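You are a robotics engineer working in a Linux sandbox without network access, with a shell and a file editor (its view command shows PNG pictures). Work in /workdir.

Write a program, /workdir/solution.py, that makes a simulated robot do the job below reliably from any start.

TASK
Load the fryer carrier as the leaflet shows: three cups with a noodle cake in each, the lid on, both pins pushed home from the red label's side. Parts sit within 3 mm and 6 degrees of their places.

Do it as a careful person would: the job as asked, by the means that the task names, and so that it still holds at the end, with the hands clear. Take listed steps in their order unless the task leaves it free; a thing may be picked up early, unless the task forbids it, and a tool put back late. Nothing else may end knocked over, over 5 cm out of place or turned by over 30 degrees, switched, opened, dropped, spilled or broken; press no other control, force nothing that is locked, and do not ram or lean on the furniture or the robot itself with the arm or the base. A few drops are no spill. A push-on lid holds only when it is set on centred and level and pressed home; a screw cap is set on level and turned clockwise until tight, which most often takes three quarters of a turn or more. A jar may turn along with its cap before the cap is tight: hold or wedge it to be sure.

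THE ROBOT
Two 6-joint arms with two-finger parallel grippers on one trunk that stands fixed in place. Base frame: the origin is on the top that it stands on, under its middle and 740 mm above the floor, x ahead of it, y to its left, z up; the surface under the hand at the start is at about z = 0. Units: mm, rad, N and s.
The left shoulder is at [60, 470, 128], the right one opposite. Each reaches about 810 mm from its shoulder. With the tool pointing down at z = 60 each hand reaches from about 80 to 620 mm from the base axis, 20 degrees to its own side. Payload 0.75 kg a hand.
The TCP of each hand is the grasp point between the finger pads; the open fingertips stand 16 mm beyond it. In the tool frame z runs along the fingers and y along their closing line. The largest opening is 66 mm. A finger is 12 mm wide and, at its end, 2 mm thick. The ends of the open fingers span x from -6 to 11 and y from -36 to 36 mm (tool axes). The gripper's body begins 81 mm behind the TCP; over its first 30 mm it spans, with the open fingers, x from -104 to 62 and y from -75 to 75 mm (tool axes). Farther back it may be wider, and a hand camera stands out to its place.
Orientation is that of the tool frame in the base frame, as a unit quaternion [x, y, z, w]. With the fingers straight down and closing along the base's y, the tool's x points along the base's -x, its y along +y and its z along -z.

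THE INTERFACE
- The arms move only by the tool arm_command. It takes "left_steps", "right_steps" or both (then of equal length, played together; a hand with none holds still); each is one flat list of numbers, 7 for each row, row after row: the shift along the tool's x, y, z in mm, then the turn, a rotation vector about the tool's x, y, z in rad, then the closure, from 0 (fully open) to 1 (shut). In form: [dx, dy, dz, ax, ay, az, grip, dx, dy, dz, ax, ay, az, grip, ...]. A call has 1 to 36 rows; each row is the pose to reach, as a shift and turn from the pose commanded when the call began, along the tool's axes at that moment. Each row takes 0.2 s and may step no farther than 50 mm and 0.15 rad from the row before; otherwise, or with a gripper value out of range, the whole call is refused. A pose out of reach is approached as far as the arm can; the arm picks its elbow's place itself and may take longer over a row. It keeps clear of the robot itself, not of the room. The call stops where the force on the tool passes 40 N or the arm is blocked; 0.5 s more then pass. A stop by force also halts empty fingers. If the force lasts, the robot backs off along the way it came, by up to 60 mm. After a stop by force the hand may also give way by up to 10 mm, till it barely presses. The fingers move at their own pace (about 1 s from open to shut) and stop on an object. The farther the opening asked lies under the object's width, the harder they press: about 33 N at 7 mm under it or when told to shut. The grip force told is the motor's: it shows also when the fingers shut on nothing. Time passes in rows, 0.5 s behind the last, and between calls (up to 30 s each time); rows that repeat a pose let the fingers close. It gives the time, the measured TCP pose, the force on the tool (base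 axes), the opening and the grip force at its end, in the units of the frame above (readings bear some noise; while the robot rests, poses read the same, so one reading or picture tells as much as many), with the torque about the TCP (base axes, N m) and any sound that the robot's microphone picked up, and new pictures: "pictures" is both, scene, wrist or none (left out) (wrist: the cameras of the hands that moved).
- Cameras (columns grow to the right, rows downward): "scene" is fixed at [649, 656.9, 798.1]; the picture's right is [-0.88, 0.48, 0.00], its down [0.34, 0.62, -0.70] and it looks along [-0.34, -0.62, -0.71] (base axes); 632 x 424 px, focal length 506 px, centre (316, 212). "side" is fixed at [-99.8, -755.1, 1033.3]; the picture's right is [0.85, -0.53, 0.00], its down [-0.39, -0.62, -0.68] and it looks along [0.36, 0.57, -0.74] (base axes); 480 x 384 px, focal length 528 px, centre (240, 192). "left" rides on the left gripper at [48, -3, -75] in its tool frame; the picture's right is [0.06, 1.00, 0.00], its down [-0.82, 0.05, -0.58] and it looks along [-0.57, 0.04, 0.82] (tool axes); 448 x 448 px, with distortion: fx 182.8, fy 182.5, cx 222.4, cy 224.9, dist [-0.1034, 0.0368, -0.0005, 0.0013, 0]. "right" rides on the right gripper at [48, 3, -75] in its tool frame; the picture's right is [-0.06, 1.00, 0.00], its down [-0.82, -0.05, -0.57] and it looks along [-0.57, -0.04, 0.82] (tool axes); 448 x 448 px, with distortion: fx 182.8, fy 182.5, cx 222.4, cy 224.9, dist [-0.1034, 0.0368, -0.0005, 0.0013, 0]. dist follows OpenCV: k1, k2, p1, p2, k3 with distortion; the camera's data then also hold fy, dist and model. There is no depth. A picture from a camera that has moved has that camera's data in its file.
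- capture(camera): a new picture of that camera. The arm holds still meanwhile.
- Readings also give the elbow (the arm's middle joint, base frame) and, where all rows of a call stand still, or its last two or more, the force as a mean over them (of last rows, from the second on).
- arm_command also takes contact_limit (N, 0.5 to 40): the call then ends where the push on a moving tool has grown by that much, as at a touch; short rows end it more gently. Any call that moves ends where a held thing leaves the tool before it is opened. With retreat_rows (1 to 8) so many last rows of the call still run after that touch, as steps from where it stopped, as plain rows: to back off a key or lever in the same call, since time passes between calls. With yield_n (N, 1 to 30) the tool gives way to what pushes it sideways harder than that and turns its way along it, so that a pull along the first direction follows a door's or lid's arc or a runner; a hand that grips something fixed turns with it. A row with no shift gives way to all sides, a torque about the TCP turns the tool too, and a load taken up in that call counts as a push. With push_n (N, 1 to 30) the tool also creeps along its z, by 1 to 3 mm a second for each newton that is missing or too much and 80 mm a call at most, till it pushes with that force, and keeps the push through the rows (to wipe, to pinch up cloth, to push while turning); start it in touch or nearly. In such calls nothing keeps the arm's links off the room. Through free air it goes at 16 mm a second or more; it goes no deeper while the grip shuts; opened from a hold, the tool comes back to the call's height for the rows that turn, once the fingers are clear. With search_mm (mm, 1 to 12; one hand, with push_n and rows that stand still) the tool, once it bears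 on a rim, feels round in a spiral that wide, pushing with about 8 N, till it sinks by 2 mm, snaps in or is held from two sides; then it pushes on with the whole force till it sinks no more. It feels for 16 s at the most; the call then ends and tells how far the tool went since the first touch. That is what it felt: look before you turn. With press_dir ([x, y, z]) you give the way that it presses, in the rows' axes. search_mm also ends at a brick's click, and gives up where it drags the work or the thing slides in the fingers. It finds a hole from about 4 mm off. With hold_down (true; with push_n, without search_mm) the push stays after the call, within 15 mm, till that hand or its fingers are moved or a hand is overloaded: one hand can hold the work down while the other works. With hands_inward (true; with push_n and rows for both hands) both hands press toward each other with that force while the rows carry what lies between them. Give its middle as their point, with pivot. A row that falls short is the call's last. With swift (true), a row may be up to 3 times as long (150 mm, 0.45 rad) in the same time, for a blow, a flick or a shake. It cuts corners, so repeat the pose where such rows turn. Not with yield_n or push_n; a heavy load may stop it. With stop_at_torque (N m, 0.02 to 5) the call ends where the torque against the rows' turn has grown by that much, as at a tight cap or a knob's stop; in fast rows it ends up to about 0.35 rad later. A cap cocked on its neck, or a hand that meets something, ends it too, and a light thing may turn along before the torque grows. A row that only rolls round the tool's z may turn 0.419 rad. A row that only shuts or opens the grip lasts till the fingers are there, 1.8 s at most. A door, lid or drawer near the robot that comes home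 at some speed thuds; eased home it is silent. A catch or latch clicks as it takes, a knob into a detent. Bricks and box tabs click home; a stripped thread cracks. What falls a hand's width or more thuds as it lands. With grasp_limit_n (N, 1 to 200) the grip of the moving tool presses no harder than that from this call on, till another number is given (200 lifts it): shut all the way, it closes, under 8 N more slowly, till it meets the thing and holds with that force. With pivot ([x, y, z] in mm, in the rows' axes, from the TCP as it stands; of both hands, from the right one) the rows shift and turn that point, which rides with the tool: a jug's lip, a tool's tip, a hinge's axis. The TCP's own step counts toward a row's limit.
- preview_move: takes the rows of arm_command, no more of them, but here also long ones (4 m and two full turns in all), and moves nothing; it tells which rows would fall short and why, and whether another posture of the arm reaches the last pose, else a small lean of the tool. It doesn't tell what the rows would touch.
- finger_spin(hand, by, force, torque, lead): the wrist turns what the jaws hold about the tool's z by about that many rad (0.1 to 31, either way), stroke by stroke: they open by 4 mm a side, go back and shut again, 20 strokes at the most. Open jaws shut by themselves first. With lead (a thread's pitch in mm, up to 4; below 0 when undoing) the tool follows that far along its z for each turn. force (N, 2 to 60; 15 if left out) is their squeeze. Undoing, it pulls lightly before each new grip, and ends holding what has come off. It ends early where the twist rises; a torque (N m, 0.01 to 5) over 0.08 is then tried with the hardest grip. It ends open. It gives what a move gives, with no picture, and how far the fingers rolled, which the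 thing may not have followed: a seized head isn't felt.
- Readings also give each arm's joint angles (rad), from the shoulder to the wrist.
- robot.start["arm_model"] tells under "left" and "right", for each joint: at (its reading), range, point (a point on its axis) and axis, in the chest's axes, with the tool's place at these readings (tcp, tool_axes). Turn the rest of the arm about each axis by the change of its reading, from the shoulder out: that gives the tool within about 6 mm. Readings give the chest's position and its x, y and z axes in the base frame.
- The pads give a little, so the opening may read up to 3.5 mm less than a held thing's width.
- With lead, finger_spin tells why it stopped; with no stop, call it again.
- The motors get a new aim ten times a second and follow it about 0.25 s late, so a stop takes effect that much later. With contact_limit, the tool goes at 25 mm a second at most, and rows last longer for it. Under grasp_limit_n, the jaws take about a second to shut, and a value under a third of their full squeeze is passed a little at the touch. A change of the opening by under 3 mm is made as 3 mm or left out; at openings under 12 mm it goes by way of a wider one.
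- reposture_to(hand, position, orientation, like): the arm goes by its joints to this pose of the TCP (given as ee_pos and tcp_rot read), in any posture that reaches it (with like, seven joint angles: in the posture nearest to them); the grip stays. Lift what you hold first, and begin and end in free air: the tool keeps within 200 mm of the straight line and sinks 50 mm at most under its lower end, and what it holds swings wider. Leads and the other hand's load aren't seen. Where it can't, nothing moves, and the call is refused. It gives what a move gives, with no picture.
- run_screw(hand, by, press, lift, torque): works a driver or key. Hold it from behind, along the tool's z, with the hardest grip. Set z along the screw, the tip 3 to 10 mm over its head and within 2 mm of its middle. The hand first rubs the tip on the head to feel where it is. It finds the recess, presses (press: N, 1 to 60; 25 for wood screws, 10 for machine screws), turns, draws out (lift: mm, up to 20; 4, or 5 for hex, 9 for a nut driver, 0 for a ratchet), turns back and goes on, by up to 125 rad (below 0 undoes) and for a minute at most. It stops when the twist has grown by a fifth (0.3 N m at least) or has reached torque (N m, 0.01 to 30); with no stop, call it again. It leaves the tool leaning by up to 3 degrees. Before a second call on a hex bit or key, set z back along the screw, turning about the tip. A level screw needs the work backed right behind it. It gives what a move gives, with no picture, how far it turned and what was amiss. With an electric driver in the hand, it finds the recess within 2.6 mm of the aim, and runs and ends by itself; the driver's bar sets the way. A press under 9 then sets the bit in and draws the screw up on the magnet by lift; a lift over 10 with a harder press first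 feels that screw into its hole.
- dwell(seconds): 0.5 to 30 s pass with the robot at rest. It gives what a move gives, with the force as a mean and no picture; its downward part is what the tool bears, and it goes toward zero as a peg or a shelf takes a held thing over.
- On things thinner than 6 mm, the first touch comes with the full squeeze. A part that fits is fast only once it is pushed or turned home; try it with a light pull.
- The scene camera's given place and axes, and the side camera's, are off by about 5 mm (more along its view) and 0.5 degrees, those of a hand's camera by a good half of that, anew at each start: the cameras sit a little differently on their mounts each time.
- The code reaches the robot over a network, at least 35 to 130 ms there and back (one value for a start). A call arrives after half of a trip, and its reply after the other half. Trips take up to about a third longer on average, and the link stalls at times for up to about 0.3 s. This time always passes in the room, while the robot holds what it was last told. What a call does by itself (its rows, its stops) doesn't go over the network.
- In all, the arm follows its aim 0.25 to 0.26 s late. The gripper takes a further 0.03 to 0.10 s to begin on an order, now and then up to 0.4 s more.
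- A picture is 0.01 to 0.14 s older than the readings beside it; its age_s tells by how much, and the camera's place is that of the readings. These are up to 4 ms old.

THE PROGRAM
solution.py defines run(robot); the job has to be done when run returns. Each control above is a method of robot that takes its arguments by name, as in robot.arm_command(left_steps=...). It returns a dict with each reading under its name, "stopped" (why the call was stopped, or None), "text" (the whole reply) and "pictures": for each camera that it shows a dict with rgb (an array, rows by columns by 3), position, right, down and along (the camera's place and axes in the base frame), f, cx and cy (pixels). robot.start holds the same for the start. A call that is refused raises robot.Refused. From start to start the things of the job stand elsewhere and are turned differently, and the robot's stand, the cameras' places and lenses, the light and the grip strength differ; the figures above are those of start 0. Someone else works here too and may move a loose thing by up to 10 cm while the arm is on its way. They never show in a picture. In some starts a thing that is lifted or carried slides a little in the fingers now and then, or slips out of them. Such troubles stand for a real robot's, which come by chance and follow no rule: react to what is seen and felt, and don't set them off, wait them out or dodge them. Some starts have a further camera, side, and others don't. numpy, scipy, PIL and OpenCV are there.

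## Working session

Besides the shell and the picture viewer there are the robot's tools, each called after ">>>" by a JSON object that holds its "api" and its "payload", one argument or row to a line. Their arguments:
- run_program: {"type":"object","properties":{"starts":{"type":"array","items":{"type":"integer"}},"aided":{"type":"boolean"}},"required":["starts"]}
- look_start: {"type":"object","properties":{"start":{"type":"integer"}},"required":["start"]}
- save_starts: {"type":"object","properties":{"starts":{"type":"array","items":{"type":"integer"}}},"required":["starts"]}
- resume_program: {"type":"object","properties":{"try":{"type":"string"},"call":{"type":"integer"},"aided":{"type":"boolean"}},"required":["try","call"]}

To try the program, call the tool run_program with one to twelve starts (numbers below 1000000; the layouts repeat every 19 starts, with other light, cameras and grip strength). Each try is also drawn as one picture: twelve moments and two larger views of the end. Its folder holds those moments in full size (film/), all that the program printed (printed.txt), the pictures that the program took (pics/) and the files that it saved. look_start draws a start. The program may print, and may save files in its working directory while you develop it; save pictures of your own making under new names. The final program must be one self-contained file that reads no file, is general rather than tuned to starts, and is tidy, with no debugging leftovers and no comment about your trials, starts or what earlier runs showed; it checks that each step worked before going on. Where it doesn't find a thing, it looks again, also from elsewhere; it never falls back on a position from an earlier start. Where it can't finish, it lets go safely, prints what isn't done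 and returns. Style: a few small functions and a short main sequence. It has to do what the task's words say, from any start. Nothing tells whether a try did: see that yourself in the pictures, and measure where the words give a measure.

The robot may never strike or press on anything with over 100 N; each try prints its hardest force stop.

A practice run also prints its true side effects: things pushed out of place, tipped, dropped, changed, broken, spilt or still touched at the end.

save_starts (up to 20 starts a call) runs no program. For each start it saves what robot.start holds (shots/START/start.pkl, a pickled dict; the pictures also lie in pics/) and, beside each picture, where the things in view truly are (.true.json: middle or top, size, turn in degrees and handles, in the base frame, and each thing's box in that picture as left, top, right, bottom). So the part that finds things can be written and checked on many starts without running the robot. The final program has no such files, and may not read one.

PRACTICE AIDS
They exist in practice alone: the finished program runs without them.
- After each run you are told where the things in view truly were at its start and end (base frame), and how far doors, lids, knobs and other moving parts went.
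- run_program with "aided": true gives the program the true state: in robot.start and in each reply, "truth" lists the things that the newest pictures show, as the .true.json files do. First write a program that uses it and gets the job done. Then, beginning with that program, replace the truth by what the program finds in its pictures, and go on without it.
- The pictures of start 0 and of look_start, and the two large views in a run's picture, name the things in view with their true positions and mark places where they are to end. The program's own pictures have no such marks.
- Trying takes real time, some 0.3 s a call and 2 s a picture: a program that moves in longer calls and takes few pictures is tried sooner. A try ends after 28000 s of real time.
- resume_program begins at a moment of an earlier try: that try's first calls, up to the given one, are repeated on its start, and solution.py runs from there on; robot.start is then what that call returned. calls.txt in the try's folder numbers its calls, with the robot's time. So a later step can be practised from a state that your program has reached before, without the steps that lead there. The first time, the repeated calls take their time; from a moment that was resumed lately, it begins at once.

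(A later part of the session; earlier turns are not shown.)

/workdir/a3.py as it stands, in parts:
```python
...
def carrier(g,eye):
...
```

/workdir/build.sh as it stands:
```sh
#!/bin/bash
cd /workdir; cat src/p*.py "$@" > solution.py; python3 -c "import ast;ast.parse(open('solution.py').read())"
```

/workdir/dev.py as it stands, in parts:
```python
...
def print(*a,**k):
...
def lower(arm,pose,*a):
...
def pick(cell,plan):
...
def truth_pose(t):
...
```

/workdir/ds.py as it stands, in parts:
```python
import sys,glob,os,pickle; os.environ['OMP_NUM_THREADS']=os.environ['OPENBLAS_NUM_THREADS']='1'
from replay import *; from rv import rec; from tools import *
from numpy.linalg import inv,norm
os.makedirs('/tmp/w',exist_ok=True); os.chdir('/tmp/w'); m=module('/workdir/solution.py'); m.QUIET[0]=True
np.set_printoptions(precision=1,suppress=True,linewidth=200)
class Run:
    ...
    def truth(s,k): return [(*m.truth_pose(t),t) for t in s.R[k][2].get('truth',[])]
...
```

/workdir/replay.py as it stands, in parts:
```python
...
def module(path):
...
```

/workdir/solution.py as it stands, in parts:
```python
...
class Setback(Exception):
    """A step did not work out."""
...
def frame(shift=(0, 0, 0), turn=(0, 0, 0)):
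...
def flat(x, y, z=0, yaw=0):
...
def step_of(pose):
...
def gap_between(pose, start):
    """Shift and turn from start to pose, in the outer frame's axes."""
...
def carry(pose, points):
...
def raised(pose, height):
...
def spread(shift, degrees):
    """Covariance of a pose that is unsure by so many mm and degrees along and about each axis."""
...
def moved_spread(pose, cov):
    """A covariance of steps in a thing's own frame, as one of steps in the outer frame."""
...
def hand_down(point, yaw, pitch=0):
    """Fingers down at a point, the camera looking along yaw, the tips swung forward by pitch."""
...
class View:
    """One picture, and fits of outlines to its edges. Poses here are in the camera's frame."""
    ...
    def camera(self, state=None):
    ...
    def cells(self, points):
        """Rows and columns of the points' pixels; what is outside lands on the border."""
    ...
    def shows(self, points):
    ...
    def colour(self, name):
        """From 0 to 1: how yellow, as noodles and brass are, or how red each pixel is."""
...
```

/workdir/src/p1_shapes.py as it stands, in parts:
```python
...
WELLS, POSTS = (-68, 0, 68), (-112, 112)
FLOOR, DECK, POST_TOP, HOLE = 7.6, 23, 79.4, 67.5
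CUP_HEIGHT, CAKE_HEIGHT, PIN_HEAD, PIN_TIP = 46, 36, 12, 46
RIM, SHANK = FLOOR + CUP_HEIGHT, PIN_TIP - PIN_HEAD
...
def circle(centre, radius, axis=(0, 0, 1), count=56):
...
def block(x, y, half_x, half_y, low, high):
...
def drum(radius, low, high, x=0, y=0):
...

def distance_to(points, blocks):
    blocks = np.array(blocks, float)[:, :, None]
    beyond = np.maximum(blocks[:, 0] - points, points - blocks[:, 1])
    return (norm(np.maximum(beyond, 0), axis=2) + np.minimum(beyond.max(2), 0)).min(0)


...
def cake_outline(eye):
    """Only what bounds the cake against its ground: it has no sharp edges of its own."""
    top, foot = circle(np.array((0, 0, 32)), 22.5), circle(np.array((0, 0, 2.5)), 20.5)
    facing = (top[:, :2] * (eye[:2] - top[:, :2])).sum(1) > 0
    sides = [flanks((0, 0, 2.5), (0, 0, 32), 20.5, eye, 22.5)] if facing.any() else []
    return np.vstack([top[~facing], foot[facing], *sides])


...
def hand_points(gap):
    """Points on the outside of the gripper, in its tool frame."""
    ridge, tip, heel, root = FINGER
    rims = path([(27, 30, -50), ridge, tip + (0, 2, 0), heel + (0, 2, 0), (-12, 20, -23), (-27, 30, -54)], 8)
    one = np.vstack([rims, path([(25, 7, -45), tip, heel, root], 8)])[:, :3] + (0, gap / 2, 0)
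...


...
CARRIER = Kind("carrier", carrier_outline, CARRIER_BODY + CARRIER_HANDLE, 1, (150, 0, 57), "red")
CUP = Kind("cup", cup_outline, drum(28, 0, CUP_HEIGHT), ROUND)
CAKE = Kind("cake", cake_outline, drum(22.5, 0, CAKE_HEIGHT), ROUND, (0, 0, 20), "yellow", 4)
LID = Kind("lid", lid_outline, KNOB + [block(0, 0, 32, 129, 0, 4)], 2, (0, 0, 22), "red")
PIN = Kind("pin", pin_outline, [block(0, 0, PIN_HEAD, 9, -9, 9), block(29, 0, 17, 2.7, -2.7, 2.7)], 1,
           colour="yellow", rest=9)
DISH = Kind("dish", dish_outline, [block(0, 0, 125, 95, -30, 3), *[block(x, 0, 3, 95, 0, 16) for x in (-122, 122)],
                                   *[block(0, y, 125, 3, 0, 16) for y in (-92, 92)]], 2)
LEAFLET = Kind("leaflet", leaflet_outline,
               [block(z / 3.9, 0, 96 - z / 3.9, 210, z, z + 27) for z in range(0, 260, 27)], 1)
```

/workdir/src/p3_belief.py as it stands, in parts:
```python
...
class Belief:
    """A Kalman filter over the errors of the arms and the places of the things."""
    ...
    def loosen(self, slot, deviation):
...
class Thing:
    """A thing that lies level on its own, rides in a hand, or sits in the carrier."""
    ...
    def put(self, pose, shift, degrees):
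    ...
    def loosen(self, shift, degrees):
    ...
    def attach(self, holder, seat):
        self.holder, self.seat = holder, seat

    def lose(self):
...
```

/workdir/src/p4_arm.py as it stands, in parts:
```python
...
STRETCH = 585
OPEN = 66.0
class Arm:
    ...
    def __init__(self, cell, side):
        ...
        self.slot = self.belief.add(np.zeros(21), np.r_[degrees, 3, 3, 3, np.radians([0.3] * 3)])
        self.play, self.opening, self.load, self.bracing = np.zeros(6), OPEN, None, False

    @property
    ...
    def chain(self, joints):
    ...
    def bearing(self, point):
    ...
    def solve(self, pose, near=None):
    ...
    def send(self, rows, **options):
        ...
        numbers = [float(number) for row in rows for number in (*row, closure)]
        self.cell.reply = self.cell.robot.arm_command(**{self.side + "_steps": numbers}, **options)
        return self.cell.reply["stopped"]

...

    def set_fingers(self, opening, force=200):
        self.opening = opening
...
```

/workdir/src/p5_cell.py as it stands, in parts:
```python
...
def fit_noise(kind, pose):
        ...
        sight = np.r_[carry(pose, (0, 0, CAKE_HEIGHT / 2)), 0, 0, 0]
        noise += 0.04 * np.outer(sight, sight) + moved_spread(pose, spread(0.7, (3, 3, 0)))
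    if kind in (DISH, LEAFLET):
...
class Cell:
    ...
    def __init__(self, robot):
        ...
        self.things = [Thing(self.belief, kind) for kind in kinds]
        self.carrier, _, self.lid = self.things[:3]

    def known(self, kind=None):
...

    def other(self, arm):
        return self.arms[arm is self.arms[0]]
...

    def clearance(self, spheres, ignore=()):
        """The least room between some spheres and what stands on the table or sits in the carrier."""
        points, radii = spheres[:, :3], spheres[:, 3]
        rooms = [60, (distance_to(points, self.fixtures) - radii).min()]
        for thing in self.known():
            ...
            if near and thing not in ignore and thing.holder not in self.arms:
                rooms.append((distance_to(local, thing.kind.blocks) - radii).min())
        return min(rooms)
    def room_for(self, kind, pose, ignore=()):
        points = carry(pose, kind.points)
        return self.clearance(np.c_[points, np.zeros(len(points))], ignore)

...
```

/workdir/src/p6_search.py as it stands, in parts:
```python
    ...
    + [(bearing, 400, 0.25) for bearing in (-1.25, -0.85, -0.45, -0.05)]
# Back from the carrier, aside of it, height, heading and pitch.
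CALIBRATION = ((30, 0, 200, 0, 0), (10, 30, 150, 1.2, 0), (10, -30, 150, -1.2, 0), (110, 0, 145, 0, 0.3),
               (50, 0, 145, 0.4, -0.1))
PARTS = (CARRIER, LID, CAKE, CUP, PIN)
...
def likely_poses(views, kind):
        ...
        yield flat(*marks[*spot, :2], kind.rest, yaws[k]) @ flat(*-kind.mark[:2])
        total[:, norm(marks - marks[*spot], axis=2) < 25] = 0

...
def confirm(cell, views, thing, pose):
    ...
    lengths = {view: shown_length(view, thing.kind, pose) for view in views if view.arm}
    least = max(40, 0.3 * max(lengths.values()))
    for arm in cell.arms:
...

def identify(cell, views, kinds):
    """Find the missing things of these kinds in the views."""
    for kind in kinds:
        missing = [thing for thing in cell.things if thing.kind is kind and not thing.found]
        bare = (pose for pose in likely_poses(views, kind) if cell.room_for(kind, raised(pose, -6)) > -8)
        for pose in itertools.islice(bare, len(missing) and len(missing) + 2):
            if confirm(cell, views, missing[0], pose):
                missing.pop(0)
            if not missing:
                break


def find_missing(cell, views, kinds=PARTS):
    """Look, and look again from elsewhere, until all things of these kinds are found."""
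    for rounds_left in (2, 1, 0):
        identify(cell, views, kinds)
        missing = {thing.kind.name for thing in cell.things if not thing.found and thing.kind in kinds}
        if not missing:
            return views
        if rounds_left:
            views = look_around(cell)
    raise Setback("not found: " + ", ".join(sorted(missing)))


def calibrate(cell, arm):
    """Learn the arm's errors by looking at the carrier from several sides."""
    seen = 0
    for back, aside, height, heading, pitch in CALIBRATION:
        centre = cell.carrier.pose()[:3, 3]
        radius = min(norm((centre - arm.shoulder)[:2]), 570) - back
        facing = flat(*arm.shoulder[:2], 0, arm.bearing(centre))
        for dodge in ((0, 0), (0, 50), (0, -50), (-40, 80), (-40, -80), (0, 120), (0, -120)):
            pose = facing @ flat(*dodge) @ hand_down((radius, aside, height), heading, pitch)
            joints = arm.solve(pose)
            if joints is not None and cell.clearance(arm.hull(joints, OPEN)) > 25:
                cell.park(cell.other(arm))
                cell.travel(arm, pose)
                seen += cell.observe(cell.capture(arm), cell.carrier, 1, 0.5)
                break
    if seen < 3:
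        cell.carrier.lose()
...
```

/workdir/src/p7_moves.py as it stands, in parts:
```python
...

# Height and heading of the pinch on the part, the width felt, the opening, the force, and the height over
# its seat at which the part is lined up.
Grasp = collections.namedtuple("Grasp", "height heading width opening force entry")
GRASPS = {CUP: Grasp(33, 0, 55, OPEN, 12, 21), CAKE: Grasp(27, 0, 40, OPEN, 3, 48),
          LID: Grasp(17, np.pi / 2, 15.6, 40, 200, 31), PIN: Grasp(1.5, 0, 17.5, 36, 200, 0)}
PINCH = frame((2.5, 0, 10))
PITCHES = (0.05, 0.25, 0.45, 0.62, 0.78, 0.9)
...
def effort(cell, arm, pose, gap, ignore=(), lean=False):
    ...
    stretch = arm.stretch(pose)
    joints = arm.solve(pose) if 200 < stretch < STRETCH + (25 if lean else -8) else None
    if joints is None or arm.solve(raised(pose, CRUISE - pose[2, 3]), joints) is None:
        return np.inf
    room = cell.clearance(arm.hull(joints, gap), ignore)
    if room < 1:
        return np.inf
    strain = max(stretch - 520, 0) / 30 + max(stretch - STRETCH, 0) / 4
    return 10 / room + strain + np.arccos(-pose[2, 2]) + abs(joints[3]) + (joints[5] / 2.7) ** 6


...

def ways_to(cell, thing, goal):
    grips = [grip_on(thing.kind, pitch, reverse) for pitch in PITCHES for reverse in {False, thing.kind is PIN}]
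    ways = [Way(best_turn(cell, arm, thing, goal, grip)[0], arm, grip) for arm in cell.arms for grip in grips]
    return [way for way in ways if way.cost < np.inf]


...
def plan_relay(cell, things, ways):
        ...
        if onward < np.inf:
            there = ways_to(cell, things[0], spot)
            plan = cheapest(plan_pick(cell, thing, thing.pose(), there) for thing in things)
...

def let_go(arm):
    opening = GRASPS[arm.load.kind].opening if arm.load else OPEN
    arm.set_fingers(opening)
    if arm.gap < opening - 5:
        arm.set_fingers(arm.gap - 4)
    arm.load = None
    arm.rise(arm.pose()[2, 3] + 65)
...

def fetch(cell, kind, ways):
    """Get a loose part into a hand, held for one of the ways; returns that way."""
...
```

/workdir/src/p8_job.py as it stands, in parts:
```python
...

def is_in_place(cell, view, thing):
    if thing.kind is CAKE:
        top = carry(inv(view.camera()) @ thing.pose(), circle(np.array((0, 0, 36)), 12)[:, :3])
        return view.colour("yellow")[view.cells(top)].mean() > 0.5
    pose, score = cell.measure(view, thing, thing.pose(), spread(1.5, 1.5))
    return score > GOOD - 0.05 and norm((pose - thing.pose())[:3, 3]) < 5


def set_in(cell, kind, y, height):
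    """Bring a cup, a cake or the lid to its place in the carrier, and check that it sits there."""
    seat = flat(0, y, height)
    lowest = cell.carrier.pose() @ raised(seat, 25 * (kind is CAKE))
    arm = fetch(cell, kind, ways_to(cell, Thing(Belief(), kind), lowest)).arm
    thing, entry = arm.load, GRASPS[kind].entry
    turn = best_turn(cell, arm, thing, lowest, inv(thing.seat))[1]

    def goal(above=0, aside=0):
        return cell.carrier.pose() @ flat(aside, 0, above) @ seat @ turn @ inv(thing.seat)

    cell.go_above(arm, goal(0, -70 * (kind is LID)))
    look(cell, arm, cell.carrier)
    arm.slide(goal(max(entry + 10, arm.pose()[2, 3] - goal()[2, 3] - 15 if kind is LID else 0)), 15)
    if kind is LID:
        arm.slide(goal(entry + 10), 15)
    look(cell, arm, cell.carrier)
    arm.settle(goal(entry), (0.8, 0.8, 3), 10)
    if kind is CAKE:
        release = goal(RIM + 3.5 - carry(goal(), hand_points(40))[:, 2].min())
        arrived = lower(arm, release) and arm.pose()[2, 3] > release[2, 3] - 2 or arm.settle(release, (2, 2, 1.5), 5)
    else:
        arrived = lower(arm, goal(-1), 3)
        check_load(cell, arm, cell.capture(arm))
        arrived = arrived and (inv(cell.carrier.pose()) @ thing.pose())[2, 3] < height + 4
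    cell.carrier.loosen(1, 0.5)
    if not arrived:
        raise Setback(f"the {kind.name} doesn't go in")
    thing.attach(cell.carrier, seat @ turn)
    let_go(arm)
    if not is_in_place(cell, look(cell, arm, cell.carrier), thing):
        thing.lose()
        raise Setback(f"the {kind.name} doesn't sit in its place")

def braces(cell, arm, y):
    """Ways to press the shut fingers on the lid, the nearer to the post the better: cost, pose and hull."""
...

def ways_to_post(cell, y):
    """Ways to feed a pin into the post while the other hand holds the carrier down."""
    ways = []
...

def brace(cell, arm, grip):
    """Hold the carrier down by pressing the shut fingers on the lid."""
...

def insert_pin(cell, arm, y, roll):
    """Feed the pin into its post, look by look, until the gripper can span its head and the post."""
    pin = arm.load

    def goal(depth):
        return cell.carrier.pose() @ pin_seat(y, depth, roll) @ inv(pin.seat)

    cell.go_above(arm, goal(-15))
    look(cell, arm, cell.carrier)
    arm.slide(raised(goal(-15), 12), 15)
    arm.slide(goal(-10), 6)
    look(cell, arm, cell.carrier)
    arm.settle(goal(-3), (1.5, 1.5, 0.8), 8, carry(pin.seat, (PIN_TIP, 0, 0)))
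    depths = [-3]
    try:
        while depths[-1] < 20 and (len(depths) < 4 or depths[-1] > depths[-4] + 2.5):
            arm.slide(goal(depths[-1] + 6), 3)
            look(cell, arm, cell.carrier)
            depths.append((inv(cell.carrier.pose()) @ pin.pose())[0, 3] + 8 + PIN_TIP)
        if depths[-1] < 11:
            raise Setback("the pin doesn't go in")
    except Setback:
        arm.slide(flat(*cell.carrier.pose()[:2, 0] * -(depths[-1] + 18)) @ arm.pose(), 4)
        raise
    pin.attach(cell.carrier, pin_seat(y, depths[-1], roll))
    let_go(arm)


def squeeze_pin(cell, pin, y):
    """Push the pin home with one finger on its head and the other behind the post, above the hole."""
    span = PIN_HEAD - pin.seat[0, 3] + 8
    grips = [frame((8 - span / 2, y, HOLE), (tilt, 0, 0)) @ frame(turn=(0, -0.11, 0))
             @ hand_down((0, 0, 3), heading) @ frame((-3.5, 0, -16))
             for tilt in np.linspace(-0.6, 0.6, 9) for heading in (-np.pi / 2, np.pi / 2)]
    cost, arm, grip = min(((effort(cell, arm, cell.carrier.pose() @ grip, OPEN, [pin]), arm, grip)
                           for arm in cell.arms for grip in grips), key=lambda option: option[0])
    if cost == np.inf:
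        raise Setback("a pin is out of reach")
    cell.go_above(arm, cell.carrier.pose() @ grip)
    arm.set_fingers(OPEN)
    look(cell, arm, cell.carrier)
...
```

```bash
cd /workdir && python3 - <<'EOF'
def sub(path,*pairs):
    s=open(path).read()
    for a,b in pairs:
        assert a in s,(path,a)
        s=s.replace(a,b)
    open(path,'w').write(s)

sub('src/p1_shapes.py',
 ("[block(0, 0, 125, 95, -30, 3),","[block(0, 0, 125, 95, 0, 3),"),
 ('''def distance_to(points, blocks):
    blocks = np.array(blocks, float)[:, :, None]
''','''def distance_to(points, blocks, axes=3):
    """How far each point lies from the nearest block; with two axes, as seen from above."""
    points, blocks = points[:, :axes], np.array(blocks, float)[:, :, None, :axes]
'''),
 ("tip + (0, 2, 0), heel + (0, 2, 0), (-12, 20, -23)","(11, 2.5, 16), (-6, 2.5, 16), (-12, 20, -23)"),
 ("circle(np.array((0, 0, 32)), 22.5), circle(np.array((0, 0, 2.5)), 20.5)","circle(np.array((0, 0, 32)), 23), circle(np.array((0, 0, 2.5)), 21)"),
 ("(0, 0, 32), 20.5, eye, 22.5)","(0, 0, 32), 21, eye, 23)"),
)
sub('src/p4_arm.py',
 ('''        self.cell.reply = self.cell.robot.arm_command(''','''        self.cell.moved_last = self
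        self.cell.reply = self.cell.robot.arm_command('''),
 ("self.play, self.opening, self.load, self.bracing = np.zeros(6), OPEN, None, False","self.play, self.opening, self.load, self.bracing = np.zeros(6), OPEN, None, False\n        self.troubled = []"),
 ('''    def set_fingers(self''','''    def wiggle(self, radius):
        """Go round a small level circle, keeping whatever push the hand has."""
        pose, angles = self.pose(), np.linspace(0, 2 * np.pi, 10)
        poses = [flat(radius * np.cos(a), radius * np.sin(a)) @ pose for a in angles] + [pose]
        self.follow([joints for pose in poses if (joints := self.solve(pose, self.joints)) is not None])

    def set_fingers(self'''),
)
sub('src/p5_cell.py',
 ("moved_spread(pose, spread(0.7, (3, 3, 0)))","moved_spread(pose, spread(1.0, (3, 3, 0)))"),
 ('''    def clearance(self, spheres, ignore=()):''','''    def clearance(self, spheres, ignore=(), axes=3):'''),
 ("(distance_to(points, self.fixtures) - radii)","(distance_to(points, self.fixtures, axes) - radii)"),
 ("(distance_to(local, thing.kind.blocks) - radii)","(distance_to(local, thing.kind.blocks, axes) - radii)"),
 ('''        points = carry(pose, kind.points)
        return self.clearance(np.c_[points, np.zeros(len(points))], ignore)''','''        """The room around a thing's footprint."""
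        points = carry(pose, kind.points)
        return self.clearance(np.c_[points, np.zeros(len(points))], ignore, 2)'''),
 ('''        self.carrier, _, self.lid = self.things[:3]
''','''        self.carrier, self.moved_last = self.things[0], self.arms[0]
'''),
 ('''    def other(self, arm):''','''    def missing(self, kind):
        return [thing for thing in self.things if thing.kind is kind and not thing.found]

    def other(self, arm):'''),
)
s=open('src/p6_search.py').read()
s=s.replace("axis=2) < 25] = 0","axis=2) < 10 + kind.radius / 3] = 0")
s=s[:s.index('def identify(')]+'''def identify(cell, views, kinds):
    """Find the missing things of these kinds in the views."""
    for kind in filter(cell.missing, kinds):
        under = cell.known({CAKE: DISH, DISH: CAKE}[kind]) if kind in (CAKE, DISH) else ()
        bare = (pose for pose in likely_poses(views, kind) if cell.room_for(kind, pose, under) > -10)
        for pose in itertools.islice(bare, len(cell.missing(kind)) + 3):
            if confirm(cell, views, cell.missing(kind)[0], pose) and not cell.missing(kind):
                break


def search(cell, views, kinds):
    """Look, and look again from elsewhere, for the missing things of these kinds; returns the last views."""
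    for rounds_left in (2, 1, 0):
        identify(cell, views, kinds if views else ())
        if rounds_left and any(map(cell.missing, kinds)):
            views = look_around(cell)
        else:
            break
    if not cell.carrier.found:
        raise Setback("the carrier is not found")
    return views


def visit(cell, arm, thing):
    """Take the hand to places that show a thing from several sides, and yield at each."""
    for back, aside, height, heading, pitch in VANTAGES:
        centre = thing.pose()[:3, 3]
        radius = min(norm((centre - arm.shoulder)[:2]), 570) - back
        facing = flat(*arm.shoulder[:2], 0, arm.bearing(centre))
        for dodge in ((0, 0), (0, 50), (0, -50), (-40, 80), (-40, -80), (0, 120), (0, -120)):
            pose = facing @ flat(*dodge) @ hand_down((radius, aside, height), heading, pitch)
            joints = arm.solve(pose)
            if joints is not None and cell.clearance(arm.hull(joints, OPEN)) > 25:
                cell.park(cell.other(arm))
                cell.travel(arm, pose)
                yield
                break


def calibrate(cell, arm):
    """Learn the arm's errors by looking at the carrier from several sides."""
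    seen = [cell.observe(cell.capture(arm), cell.carrier, 1, 0.5) for _ in visit(cell, arm, cell.carrier)]
    if sum(seen) < 3 or not any(seen[-2:]):
        cell.carrier.lose()
        raise Setback("the carrier is not seen well")


'''
s=s.replace("# Back from the carrier, aside of it, height, heading and pitch.\nCALIBRATION = ((30, 0, 200, 0, 0), (10, 30, 150, 1.2, 0), (10, -30, 150, -1.2, 0), (110, 0, 145, 0, 0.3),\n               (50, 0, 145, 0.4, -0.1))",
 "# Back from a thing, aside of it, height, heading and pitch.\nVANTAGES = ((30, 0, 200, 0, 0), (10, 30, 150, 1.2, 0), (10, -30, 150, -1.2, 0), (110, 0, 145, 0, 0.3),\n            (50, 0, 145, 0.4, -0.1))")
s=s.replace("least = max(40, 0.3 * max(lengths.values()))","least = max(40, 0.3 * max(lengths.values(), default=0))")
open('src/p6_search.py','w').write(s)

sub('src/p7_moves.py',
 ('''# Height and heading of the pinch on the part, the width felt, the opening, the force, and the height over
# its seat at which the part is lined up.
Grasp = collections.namedtuple("Grasp", "height heading width opening force entry")
GRASPS = {CUP: Grasp(33, 0, 55, OPEN, 12, 21), CAKE: Grasp(27, 0, 40, OPEN, 3, 48),
          LID: Grasp(17, np.pi / 2, 15.6, 40, 200, 31), PIN: Grasp(1.5, 0, 17.5, 36, 200, 0)}
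''','''# Height and heading of the pinch on the part, the width felt, the opening, the force, and the height over
# its seat at which the part is lined up.
Grasp = collections.namedtuple("Grasp", "height heading width opening force entry")
GRASPS = {CUP: Grasp(33, 0, 55, OPEN, 22, 20), CAKE: Grasp(27, 0, 40, OPEN, 3, 48),
          LID: Grasp(17, np.pi / 2, 15.6, 40, 200, 31), PIN: Grasp(1.5, 0, 17.5, 31, 200, 0)}
'''),
 ('''    joints = arm.solve(pose) if 200 < stretch < STRETCH + (25 if lean else -8) else None''','''    joints = arm.solve(pose) if 150 < stretch < STRETCH + (25 if lean else -5) else None'''),
 ('''    room = cell.clearance(arm.hull(joints, gap), ignore)
    if room < 1:
        return np.inf
    strain = max(stretch - 520, 0) / 30 + max(stretch - STRETCH, 0) / 4
    return 10 / room + strain + np.arccos(-pose[2, 2]) + abs(joints[3]) + (joints[5] / 2.7) ** 6
''','''    hull = arm.hull(joints, gap)
    room = cell.clearance(hull, ignore)
    if room < 1:
        return np.inf
    cramp = max(10 - distance_to(hull, drum(108, 0, 98, *arm.shoulder[:2])).min(), 0) / 3
    strain = max(stretch - 520, 0) / 30 + max(stretch - STRETCH, 0) / 4 + abs(joints[3]) + (joints[5] / 2.7) ** 6
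    doubt = sum(2 * np.exp(-norm(joints - posture) ** 2 / 0.25) for posture in arm.troubled)
    return 10 / room + cramp + strain + doubt + np.arccos(-pose[2, 2])
'''),
 ('''def ways_to(cell, thing, goal):
    grips = [grip_on(thing.kind, pitch, reverse) for pitch in PITCHES for reverse in {False, thing.kind is PIN}]
    ways = [Way(best_turn(cell, arm, thing, goal, grip)[0], arm, grip) for arm in cell.arms for grip in grips]
    return [way for way in ways if way.cost < np.inf]
''','''def holds_on(cell, kind):
    """Each arm with each grip that it may take on a part."""
    pitches = (-0.45, -0.25) * (kind is PIN) + PITCHES
    return [(arm, grip_on(kind, pitch, reverse)) for arm in cell.arms for pitch in pitches
            for reverse in {False, kind is PIN}]


def ways_to(cell, thing, goal, holds):
    ways = [Way(best_turn(cell, arm, thing, goal, grip)[0], arm, grip) for arm, grip in holds]
    return [way for way in ways if way.cost < np.inf]
'''),
 ("there = ways_to(cell, things[0], spot)","there = ways_to(cell, things[0], spot, holds_on(cell, things[0].kind))"),
 ('''def let_go(arm):
    opening = GRASPS[arm.load.kind].opening if arm.load else OPEN
    arm.set_fingers(opening)
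    if arm.gap < opening - 5:
        arm.set_fingers(arm.gap - 4)
''','''def feel_in(arm, pose):
    """Go down to a pose just inside an opening, circling where the part is held up on the rim."""
    for radius in (2, 3.5):
        arm.slide(pose, 3)
        if arm.pose()[2, 3] > pose[2, 3] + 3.5:
            arm.wiggle(radius)
        if arm.pose()[2, 3] <= pose[2, 3] + 3.5:
            return True
    return False


def let_go(arm):
    grasp = GRASPS[arm.load.kind]
    arm.set_fingers(grasp.opening)
    if grasp.width + 10 < arm.gap < grasp.opening - 5:
        arm.set_fingers(arm.gap - 3)
'''),
)
s=open('src/p7_moves.py').read()
s=s[:s.index('def fetch(')]+'''def fetch(cell, kind, ways_for):
    """Get a part into a hand, held for one of the ways that ways_for(holds) gives; returns that way."""
    for arm in cell.arms:
        if arm.load and arm.load.kind is kind and (ways := ways_for([(arm, inv(arm.load.seat))])):
            return cheapest(ways)
        empty_hand(cell, arm)
    loose, ways = [thing for thing in cell.known(kind) if not thing.holder], ways_for(holds_on(cell, kind))
    if not loose or not ways:
        raise Setback(f"the {kind.name}'s place is out of reach" if loose else f"no {kind.name} is found")
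    plan = cheapest(plan_pick(cell, thing, thing.pose(), ways) for thing in loose)
    relay = plan_relay(cell, loose, ways) if plan.cost > cheapest(ways).cost + 4 else (np.inf,)
    if relay[0] + 1.5 < plan.cost:
        pick(cell, relay[1])
        put_down(cell, relay[1].way.arm, relay[2])
        plan = plan_pick(cell, relay[1].thing, relay[1].thing.pose(), ways)
    if not plan.way:
        raise Setback(f"no way to reach the {kind.name}")
    pick(cell, plan)
    return plan.way


'''
open('src/p7_moves.py','w').write(s)

s=open('src/p8_job.py').read()
a=s.index('def is_in_place'); b=s.index('def braces')
s=s[:a]+'''def is_in_place(cell, view, thing):
    if thing.kind is CAKE:
        top = carry(inv(view.camera()) @ thing.pose(), circle(np.array((0, 0, 36)), 12)[:, :3])
        return view.shows(top).mean() > 0.6 and view.colour("yellow")[view.cells(top[view.shows(top)])].mean() > 0.5
    pose, score = cell.measure(view, thing, thing.pose(), spread(1.5, 1.5))
    off = step_of(inv(thing.pose()) @ pose)
    return score > GOOD and norm(off[:2]) < 5 and abs(off[2]) < 7 and norm(off[3:5]) < 0.1


def sits_at(cell, arm, thing, seat, from_here):
    """Whether a part is seen in its seat in the carrier, at once or from another side."""
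    thing.attach(cell.carrier, seat)
    for _ in itertools.chain([None] * from_here, visit(cell, arm, thing)):
        if is_in_place(cell, look(cell, arm, cell.carrier), thing):
            return True
    thing.lose()
    return False


def bring(cell, kind, seat):
    """Bring a cup, a cake or the lid to its seat and let go of it; returns the arm and the part."""
    lowest = cell.carrier.pose() @ raised(seat, 25 * (kind is CAKE))
    arm = fetch(cell, kind, functools.partial(ways_to, cell, Thing(Belief(), kind), lowest)).arm
    thing, entry = arm.load, GRASPS[kind].entry
    turn = best_turn(cell, arm, thing, lowest, inv(thing.seat))[1]

    def goal(above=0, aside=0):
        return cell.carrier.pose() @ flat(aside, 0, above) @ seat @ turn @ inv(thing.seat)

    cell.go_above(arm, goal(0, -70 * (kind is LID)))
    look(cell, arm, cell.carrier)
    if kind is LID:
        arm.slide(goal(max(entry + 10, arm.pose()[2, 3] - goal()[2, 3] - 15)), 15)
    arm.slide(goal(entry + 10), 15)
    look(cell, arm, cell.carrier)
    arm.settle(goal(entry), (0.8, 0.8, 2.5), 10)
    cell.carrier.loosen(1, 0.5)
    if kind is CAKE:
        release = goal(RIM + 5 - carry(goal(), hand_points(40))[:, 2].min())
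        arrived = lower(arm, release, 3) and arm.settle(release, (1.2, 1.2, 2), 5)
        arrived = arrived or norm(gap_between(release, arm.pose())[:3]) < 3
    else:
        arrived = feel_in(arm, goal(entry - 13)) and lower(arm, goal(-1), 3)
        check_load(cell, arm, cell.capture(arm))
        arrived = arrived and (inv(cell.carrier.pose()) @ thing.pose())[2, 3] < seat[2, 3] + 4
    if not arrived:
        raise Setback(f"the {kind.name} doesn't go in")
    thing.attach(cell.carrier, seat @ turn)
    let_go(arm)
    return arm, thing


def set_in(cell, kind, y, height):
    """Fill a seat, unless a part that got away already sits in it."""
    seat = flat(0, y, height)
    stray = seated(cell, kind, y) or next(iter(cell.missing(kind)), None)
    nearest = min(cell.arms, key=lambda arm: norm((cell.carrier.pose() @ seat)[:3, 3] - arm.shoulder))
    if not (stray and sits_at(cell, nearest, stray, seat, False)):
        if not sits_at(cell, *bring(cell, kind, seat), seat, True):
            raise Setback(f"the {kind.name} doesn't sit in its place")


'''+s[b:]
a=s.index('def ways_to_post'); b=s.index('def brace(')
s=s[:a]+'''def ways_to_post(cell, y, holds):
    """Ways to feed a pin into the post, seen from behind, while the other hand holds the carrier down."""
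    ways, braces_of, gap = [], functools.cache(lambda arm: braces(cell, arm, y)), GRASPS[PIN].opening
    for (arm, grip), roll in itertools.product(holds, (0, -0.25, 0.25)):
        poses = [cell.carrier.pose() @ raised(pin_seat(y, depth, roll), up) @ grip
                 for depth, up in ((20, 0), (-12, 0), (-12, 70))]
        cost = max(effort(cell, arm, pose, gap) for pose in poses) + 6 * abs(roll) if grip[0, 0] < 0 else np.inf
        if cost < np.inf:
            hull, best = np.vstack([arm.hull(arm.solve(pose), gap) for pose in poses]), (np.inf,)
            for more, hold, other_hull in braces_of(cell.other(arm)):
                room = room_between(hull, other_hull) if more < best[0] else 0
                best = cheapest([best, (more + 10 / room if room > 1 else np.inf, hold)])
            ways += [Way(cost + best[0], arm, grip, roll, best[1])] if best[0] < np.inf else []
    return ways


'''+s[b:]
a=s.index('def insert_pin')
s=s[:a]+'''def insert_pin(cell, arm, y, roll):
    """Feed the pin into its post, look by look, until the gripper can span its head and the post."""
    pin = arm.load

    def goal(depth, aside=(0, 0)):
        return cell.carrier.pose() @ frame((0, *aside)) @ pin_seat(y, depth, roll) @ inv(pin.seat)

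    def push(depth, aside=(0, 0)):
        arm.slide(goal(depth, aside), 3)
        look(cell, arm, cell.carrier)
        return (inv(cell.carrier.pose()) @ pin.pose())[0, 3] + 8 + PIN_TIP

    cell.go_above(arm, goal(-12))
    look(cell, arm, cell.carrier)
    arm.slide(raised(goal(-12), 12), 15)
    depths = [push(-9)]
    try:
        for aside in ((0, 0), (0, 0), (0, 1.5), (0, -1.5), (1.5, 0), (-1.5, 0)):
            arm.settle(goal(-2.5, aside), (1.2, 1.2, 0.7), 8, carry(pin.seat, (PIN_TIP, 0, 0)))
            depths = [push(4, aside)]
            depths += [push(5, aside)] if depths[-1] < 3 else []
            if depths[-1] > 2.5:
                break
            push(-4)
        while 2.5 < depths[-1] < 20 and (len(depths) < 4 or depths[-1] > depths[-4] + 2.5):
            depths.append(push(depths[-1] + 6))
        if depths[-1] < 11:
            raise Setback("the pin doesn't go in")
    except Setback:
        arm.slide(flat(*cell.carrier.pose()[:2, 0] * -max(depths[-1] + 10, 1)) @ arm.pose(), 4)
        raise
    pin.attach(cell.carrier, pin_seat(y, depths[-1], roll))
    let_go(arm)


def plan_squeeze(cell, y, depth):
    """The arm and its pose on the carrier for one finger on the pin's head and one behind the post, over the hole."""
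    span = 16 + PIN_HEAD + PIN_TIP - depth
    grips = [frame((8 - span / 2, y, HOLE), (tilt, 0, 0)) @ frame(turn=(0, -0.11, 0))
             @ hand_down((0, 0, 3), heading) @ frame((-3.5, 0, -16))
             for tilt in np.linspace(-0.75, 0.75, 11) for heading in (-np.pi / 2, np.pi / 2)]
    return cheapest((effort(cell, arm, cell.carrier.pose() @ grip, OPEN, cell.known(PIN)), arm, grip)
                    for arm in cell.arms for grip in grips)


def squeeze_pin(cell, pin, y):
    """Push the pin home; the fingers' gap and a picture tell that it is."""
    cost, arm, grip = plan_squeeze(cell, y, pin.seat[0, 3] + 8 + PIN_TIP)
    if cost == np.inf:
        raise Setback("a pin is out of reach")
    cell.go_above(arm, cell.carrier.pose() @ grip)
    arm.set_fingers(OPEN)
    look(cell, arm, cell.carrier)
    arm.slide(raised(cell.carrier.pose() @ grip, 25), 15)
    look(cell, arm, cell.carrier)
    pose = cell.carrier.pose() @ grip
    arm.settle(raised(pose, 14), (1, 1, 2))
    lower(arm, pose, 0.8)
    arm.settle(pose, (1.5, 1.5, 0.9), 5)
    arm.set_fingers(0, 200)
    arm.send([np.zeros(6)] * 3)
    gap = arm.gap
    arm.set_fingers(min(gap + 12, OPEN))
    arm.rise(pose[2, 3] + 45, 8)
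    cell.carrier.loosen(4, 2)
    view = look(cell, arm, cell.carrier)
    pose, score = cell.measure(view, pin, cell.carrier.pose() @ pin_seat(y), spread((6, 1, 1), (12, 2, 2)))
    if score > GOOD:
        pin.seat = flat((inv(cell.carrier.pose()) @ pose)[0, 3], y, HOLE)
    elif gap < 30:
        pin.lose()
    if score <= GOOD or not 38 < gap < 41.5 or pin.seat[0, 3] < pin_seat(y)[0, 3] - 2:
        raise Setback("the pin is not home")


def lock(cell, y):
    if not seated(cell, PIN, y):
        way = fetch(cell, PIN, functools.partial(ways_to_post, cell, y))
        brace(cell, cell.other(way.arm), way.brace)
        insert_pin(cell, way.arm, y, way.roll)
        cell.park(way.arm)
        unbrace(cell.other(way.arm))
    squeeze_pin(cell, seated(cell, PIN, y), y)


def get_ready(cell):
    """Find everything, and calibrate both arms on the carrier."""
    for thing in cell.things:
        thing.lose()
    views = search(cell, [], (CARRIER,))
    identify(cell, views, (LEAFLET,))
    for arm in cell.arms:
        calibrate(cell, arm)
    identify(cell, views, (LEAFLET, DISH))
    search(cell, views, PARTS)


def recover(cell):
    """Get the hands clear and look for whatever has been lost."""
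    cell.moved_last.troubled.append(cell.moved_last.joints)
    views = []
    for arm in sorted(cell.arms, key=lambda arm: arm.bracing):
        if arm.load and abs(arm.gap - GRASPS[arm.load.kind].width) >= 6:
            arm.load.lose()
            arm.load = None
        unbrace(arm)
        if not arm.load and arm.gap < OPEN - 5:
            arm.set_fingers(min(arm.gap + 15, OPEN))
        if arm.pose()[2, 3] < CRUISE + 20:
            arm.rise(CRUISE + 40)
            views.append(cell.capture(arm))
    return views


def withdraw(cell):
    for arm in cell.arms:
        empty_hand(cell, arm)
        cell.park(arm)


def attempt(cell, step, *arguments):
    """Try a step until it works; False if it never does."""
    for tries in range(7):
        try:
            if tries:
                views = recover(cell)
                search(cell, views, PARTS) if step in (set_in, lock) else None
            step(cell, *arguments)
            return True
        except (Setback, cell.robot.Refused, np.linalg.LinAlgError) as trouble:
            print("Setback:", trouble)
    return False


def run(robot):
    cell = Cell(robot)
    for arm in cell.arms:
        find_fingers(cell, arm, View(robot.start["pictures"][arm.side], arm))
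    steps = [("finding the parts", get_ready),
             *[(f"cup {k}", set_in, CUP, y, FLOOR) for k, y in enumerate(WELLS, 1)],
             *[(f"cake {k}", set_in, CAKE, y, FLOOR + 3.5) for k, y in enumerate(WELLS, 1)],
             ("lid", set_in, LID, 0, RIM),
             *[(f"pin {k}", lock, y) for k, y in enumerate(POSTS, 1)]]
    while steps and attempt(cell, *steps[0][1:]):
        print("Done:", steps.pop(0)[0])
    if steps:
        print("Not done:", ", ".join(step[0] for step in steps))
    attempt(cell, withdraw)
'''
open('src/p8_job.py','w').write(s)
sub('src/p3_belief.py',('''        self.holder, self.seat = holder, seat
''','''        self.found, self.holder, self.seat = True, holder, seat
'''))
EOF
rm -f survey_only; ./build.sh dev.py
cat > plan_test.py <<'EOF'
import sys,time,functools; from replay import *; from tools import *
os.environ['OMP_NUM_THREADS']='1'; os.chdir('/tmp'); m=module('/workdir/solution.py')
for s in map(int,sys.argv[1:]):
    class Rb: start=load(s)
    cell=m.Cell(Rb); t0=time.time()
    for t in truth(s):
        k,p=m.truth_pose(t); f=[x for x in cell.things if x.kind is k and not x.found]
        if f: f[0].put(p,1,1)
    out=[]; C=cell.carrier.pose()
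    def do(kind,ways,final):
        loose=[t for t in cell.known(kind) if not t.holder]
        if not loose or not ways: out.append('NONE'); return
        pl=m.cheapest(m.plan_pick(cell,t,t.pose(),ways) for t in loose); txt=''
        relay=m.plan_relay(cell,loose,ways) if pl.cost>m.cheapest(ways).cost+4 else (np.inf,)
        if relay[0]+1.5<pl.cost:
            _,pl,spot=relay
            txt='(%s%.0f>%d,%d)'%(pl.way.arm.side[0],pl.cost,*spot[:2,3]); pl.thing.put(spot,1,1); pl=m.plan_pick(cell,pl.thing,spot,ways)
        if not pl.way: out.append(kind.name+':FAIL'); return
        out.append('%s:%s%s%.1f/%.1f'%(kind.name[:3],txt,pl.way.arm.side[0],pl.cost,np.arcsin(pl.way.grip[0,2]) if kind is m.PIN else np.arccos(-pl.grip[2,2]))); pl.thing.attach(cell.carrier,final); return pl
    W=lambda k,seat: m.ways_to(cell,m.Thing(m.Belief(),k),C@seat,m.holds_on(cell,k))
    for y in m.WELLS: do(m.CUP,W(m.CUP,m.flat(0,y,m.FLOOR)),m.flat(0,y,m.FLOOR))
    for y in m.WELLS: do(m.CAKE,W(m.CAKE,m.flat(0,y,m.FLOOR+28)),m.flat(0,y,m.FLOOR+3))
    do(m.LID,W(m.LID,m.flat(0,0,m.RIM)),m.flat(0,0,m.RIM))
    for y in m.POSTS:
        pl=do(m.PIN,m.ways_to_post(cell,y,m.holds_on(cell,m.PIN)),m.pin_seat(y))
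        if pl: out.append('r%.2f b%d/%.1f'%(pl.way.roll,(pl.way.brace@m.frame((8,0,16)))[1,3],np.arccos(-pl.way.brace[2,2])))
        out.append('sq%.1f'%m.plan_squeeze(cell,y,21)[0])
    print(s,' '.join(out),'%.0fs'%(time.time()-t0),flush=True)
EOF
export OMP_NUM_THREADS=1 OPENBLAS_NUM_THREADS=1; (python3 plan_test.py 16 2 6 1 3 > /tmp/o1 2>&1 &  python3 plan_test.py 9 13 14 18 15 > /tmp/o2 2>&1; wait); cat /tmp/o1 /tmp/o2
```

```text
16 cup:l1.2/0.0 cup:l1.5/0.0 cup:l1.3/0.0 cak:r2.4/0.3 cak:r3.3/0.5 cak:r4.5/0.8 lid:l1.3/0.0 NONE sq3.4 pin:l8.5/0.0 r0.00 b-14/0.9 sq1.9 9s
2 cup:l1.2/0.0 cup:l1.5/0.0 cup:l2.8/0.0 cak:(r1>160,0)l1.7/0.0 cak:l5.2/0.6 cak:r4.2/0.5 lid:l1.3/0.0 pin:l11.1/0.0 r0.00 b14/0.9 sq1.8 NONE sq2.5 34s
6 cup:l2.5/0.5 cup:l2.0/0.3 cup:l1.5/0.0 cak:l3.2/0.6 cak:r3.9/0.5 cak:r3.5/0.5 lid:l2.9/0.5 pin:r14.1/0.8 r0.00 b-75/0.9 sqinf pin:r13.7/0.6 r0.00 b15/0.9 sq2.3 10s
1 cup:l1.2/0.0 cup:l1.4/0.0 cup:l1.2/0.0 cak:r3.1/0.5 cak:r4.3/0.8 cak:(r1>190,-30)l1.6/0.0 lid:l1.3/0.0 pin:(l1>160,0)r10.6/0.0 r0.00 b14/0.9 sq1.8 pin:l9.7/-0.2 r0.00 b-14/0.9 sq1.8 33s
3 cup:r1.7/0.0 cup:l2.0/0.3 cup:l1.2/0.0 cak:r2.1/0.0 cak:r3.1/0.3 cak:r4.4/0.6 lid:l2.5/0.3 pin:r9.3/0.0 r0.00 b14/0.9 sq1.8 pin:(l1>160,0)l9.2/0.0 r0.00 b-14/0.9 sq1.8 14s
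9 cup:l1.2/0.0 cup:l1.3/0.0 cup:l1.4/0.0 cak:r3.0/0.5 cak:l3.0/0.5 cak:l5.0/0.6 lid:l1.2/0.0 pin:(l1>190,0)r10.4/0.3 r0.00 b14/0.9 sq2.0 pin:l9.1/0.0 r0.00 b-14/0.9 sq1.8 15s
13 cup:l1.7/0.3 cup:l1.4/0.0 cup:l2.3/0.3 cak:r3.0/0.5 cak:r4.2/0.6 cak:(r1>190,30)l1.6/0.0 lid:l1.9/0.0 pin:r11.5/0.0 r0.00 b14/0.9 sq1.9 pin:l9.4/0.0 r0.00 b-14/0.9 sq1.8 32s
14 cup:l1.7/0.0 cup:l2.1/0.1 cup:l2.7/0.0 cak:r2.5/0.3 cak:r3.3/0.5 cak:r5.0/0.6 lid:l1.3/0.0 pin:r9.6/0.0 r0.00 b14/0.9 sq1.9 pin:l9.6/0.0 r0.00 b-14/0.9 sq1.8 14s
18 cup:l2.3/0.5 cup:l1.8/0.3 cup:l2.4/0.0 cak:r2.5/0.0 cak:r3.0/0.5 cak:r4.6/0.6 lid:l2.1/0.3 pin:r10.1/0.3 r0.00 b14/0.9 sq1.8 pin:l9.2/0.0 r0.00 b-14/0.9 sq1.8 12s
15 cup:l1.6/0.3 cup:l1.3/0.0 cup:l2.8/0.0 cak:r1.9/0.0 cak:r2.9/0.3 cak:r4.2/0.6 lid:l1.3/0.0 pin:r12.4/-0.5 r0.00 b14/0.9 sq1.9 pin:l10.3/0.0 r0.00 b-14/0.9 sq1.8 14s
```

```bash
cd /workdir && python3 - <<'EOF'
s=open('src/p8_job.py').read()
s=s.replace("""        cost = max(effort(cell, arm, pose, gap) for pose in poses) + 6 * abs(roll) if grip[0, 0] < 0 else np.inf
""","""        cost = max(effort(cell, arm, pose, gap) for pose in poses) + 6 * abs(roll) + 3 * (grip[0, 0] > 0)
""").replace("into the post, seen from behind, while","into the post while")
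open('src/p8_job.py','w').write(s)
EOF
./build.sh dev.py; cat > pt4.py <<'EOF'
import sys,time,functools; from replay import *; from tools import *
os.chdir('/tmp'); m=module('/workdir/solution.py')
for s in map(int,sys.argv[1:]):
    class Rb: start=load(s)
    cell=m.Cell(Rb)
    for t in truth(s):
        k,p=m.truth_pose(t); f=[x for x in cell.things if x.kind is k and not x.found]
        if f: f[0].put(p,1,1)
    for t,y in zip(cell.known(m.CUP),m.WELLS): t.attach(cell.carrier,m.flat(0,y,m.FLOOR))
    for t,y in zip(cell.known(m.CAKE),m.WELLS): t.attach(cell.carrier,m.flat(0,y,m.FLOOR))
    cell.known(m.LID)[0].attach(cell.carrier,m.flat(0,0,m.RIM))
    C=cell.carrier.pose()
    for d in [(0,0)]+[(40*np.cos(a),40*np.sin(a)) for a in np.arange(8)*np.pi/4]:
        cell.carrier.put(m.flat(*d)@C,1,1); o=[]; t0=time.time()
        for y in m.POSTS:
            w=m.cheapest(m.ways_to_post(cell,y,m.holds_on(cell,m.PIN)))
            o.append(('%s%.1f p%.2f%s r%.2f'%(w.arm.side[0],w.cost,np.arcsin(w.grip[0,2]),'R'*int(w.grip[0,0]>0),w.roll) if w[0]<1e9 else 'NONE')+' sq%.1f'%m.plan_squeeze(cell,y,21)[0])
        print(s,np.round(d),' | '.join(o),'%.0fs'%(time.time()-t0),flush=True)
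EOF
export OMP_NUM_THREADS=1 OPENBLAS_NUM_THREADS=1; (python3 pt4.py 16 2 > /tmp/o1 2>&1 &  python3 pt4.py 6 13 > /tmp/o2 2>&1; wait); cat /tmp/o1 /tmp/o2
```

```text
16 [0 0] r15.4 p-0.78R r0.00 sq3.4 | l8.1 p0.05 r0.00 sq1.9 5s
16 [40.  0.] r10.1 p-0.25 r0.00 sq1.9 | l7.8 p0.05 r0.00 sq1.8 6s
16 [28. 28.] r10.8 p-0.25 r0.00 sq2.2 | l7.9 p0.05 r0.00 sq1.8 5s
16 [ 0. 40.] r16.2 p-0.90R r0.00 sq2.5 | l8.1 p0.05 r0.00 sq1.8 4s
16 [-28.  28.] NONE sq2.3 | l8.5 p0.05 r0.00 sq1.9 2s
16 [-40.   0.] NONE sqinf | l8.8 p0.05 r0.00 sq1.9 3s
16 [-28. -28.] NONE sqinf | l9.5 p0.05 r0.00 sq1.9 3s
16 [ -0. -40.] r14.8 p-0.78R r0.00 sqinf | l8.2 p0.05 r0.00 sq1.9 6s
16 [ 28. -28.] r10.0 p-0.25 r0.00 sq1.9 | l7.9 p0.05 r0.00 sq1.8 6s
2 [0 0] l9.3 p0.05 r0.00 sq1.8 | r15.2 p-0.78R r0.00 sq2.5 3s
2 [40.  0.] l10.2 p0.05 r0.00 sq1.8 | r16.1 p-0.90R r0.00 sq2.9 3s
2 [28. 28.] l10.8 p0.05 r0.00 sq1.8 | NONE sq2.6 1s
2 [ 0. 40.] l10.6 p0.05 r0.00 sq1.8 | NONE sq2.3 2s
2 [-28.  28.] l9.8 p0.05 r0.00 sq1.8 | r16.3 p-0.90R r0.00 sq2.0 4s
2 [-40.   0.] l9.1 p0.05 r0.00 sq1.8 | r14.4 p-0.62R r0.00 sq2.2 4s
2 [-28. -28.] l9.0 p0.05 r0.00 sq1.8 | r11.1 p-0.45 r0.00 sq2.5 4s
2 [ -0. -40.] l9.1 p0.05 r0.00 sq1.8 | r11.2 p-0.45 r0.00 sq2.8 4s
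2 [ 28. -28.] l9.2 p0.05 r0.00 sq1.8 | r14.3 p-0.62R r0.00 sq2.8 3s
6 [0 0] r11.4 p0.78 r0.00 sqinf | r9.9 p0.78 r0.00 sq2.3 5s
6 [40.  0.] NONE sqinf | r9.8 p0.78 r0.00 sq2.6 3s
6 [28. 28.] NONE sqinf | r9.8 p0.78 r0.00 sq2.3 4s
6 [ 0. 40.] NONE sq4.6 | r9.9 p0.78 r0.00 sq2.0 4s
6 [-28.  28.] r10.6 p0.90 r0.00 sq4.3 | r10.0 p0.78 r0.00 sq1.9 7s
6 [-40.   0.] r9.8 p0.90 r0.00 sq4.4 | r10.0 p0.78 r0.00 sq2.0 7s
6 [-28. -28.] r9.6 p0.90 r0.00 sq3.9 | r10.0 p0.78 r0.00 sq1.8 6s
6 [ -0. -40.] r10.9 p0.78 r0.00 sq4.1 | r9.9 p0.78 r0.00 sq1.8 5s
6 [ 28. -28.] r15.7 p0.62 r-0.25 sqinf | r9.9 p0.78 r0.00 sq2.1 4s
13 [0 0] r9.5 p0.25 r0.00 sq1.9 | l8.7 p0.05 r0.00 sq1.8 7s
13 [40.  0.] r9.9 p0.45 r0.00 sq2.1 | l9.1 p0.05 r0.00 sq1.8 6s
13 [28. 28.] r10.3 p0.62 r0.00 sq2.0 | l9.5 p0.05 r0.00 sq1.8 5s
13 [ 0. 40.] r10.3 p0.78 r0.00 sq1.8 | l9.3 p0.05 r0.00 sq1.8 6s
13 [-28.  28.] r10.0 p0.25 r0.00 sq1.9 | l8.6 p0.05 r0.00 sq1.8 7s
13 [-40.   0.] r9.3 p0.05 r0.00 sq1.9 | l8.7 p0.05 r0.00 sq1.8 8s
13 [-28. -28.] r9.0 p0.05 r0.00 sq1.8 | l8.8 p0.05 r0.00 sq1.8 9s
13 [ -0. -40.] r9.0 p0.05 r0.00 sq1.8 | l8.8 p0.05 r0.00 sq1.8 8s
13 [ 28. -28.] r9.3 p0.25 r0.00 sq1.8 | l8.7 p0.05 r0.00 sq1.8 6s
```

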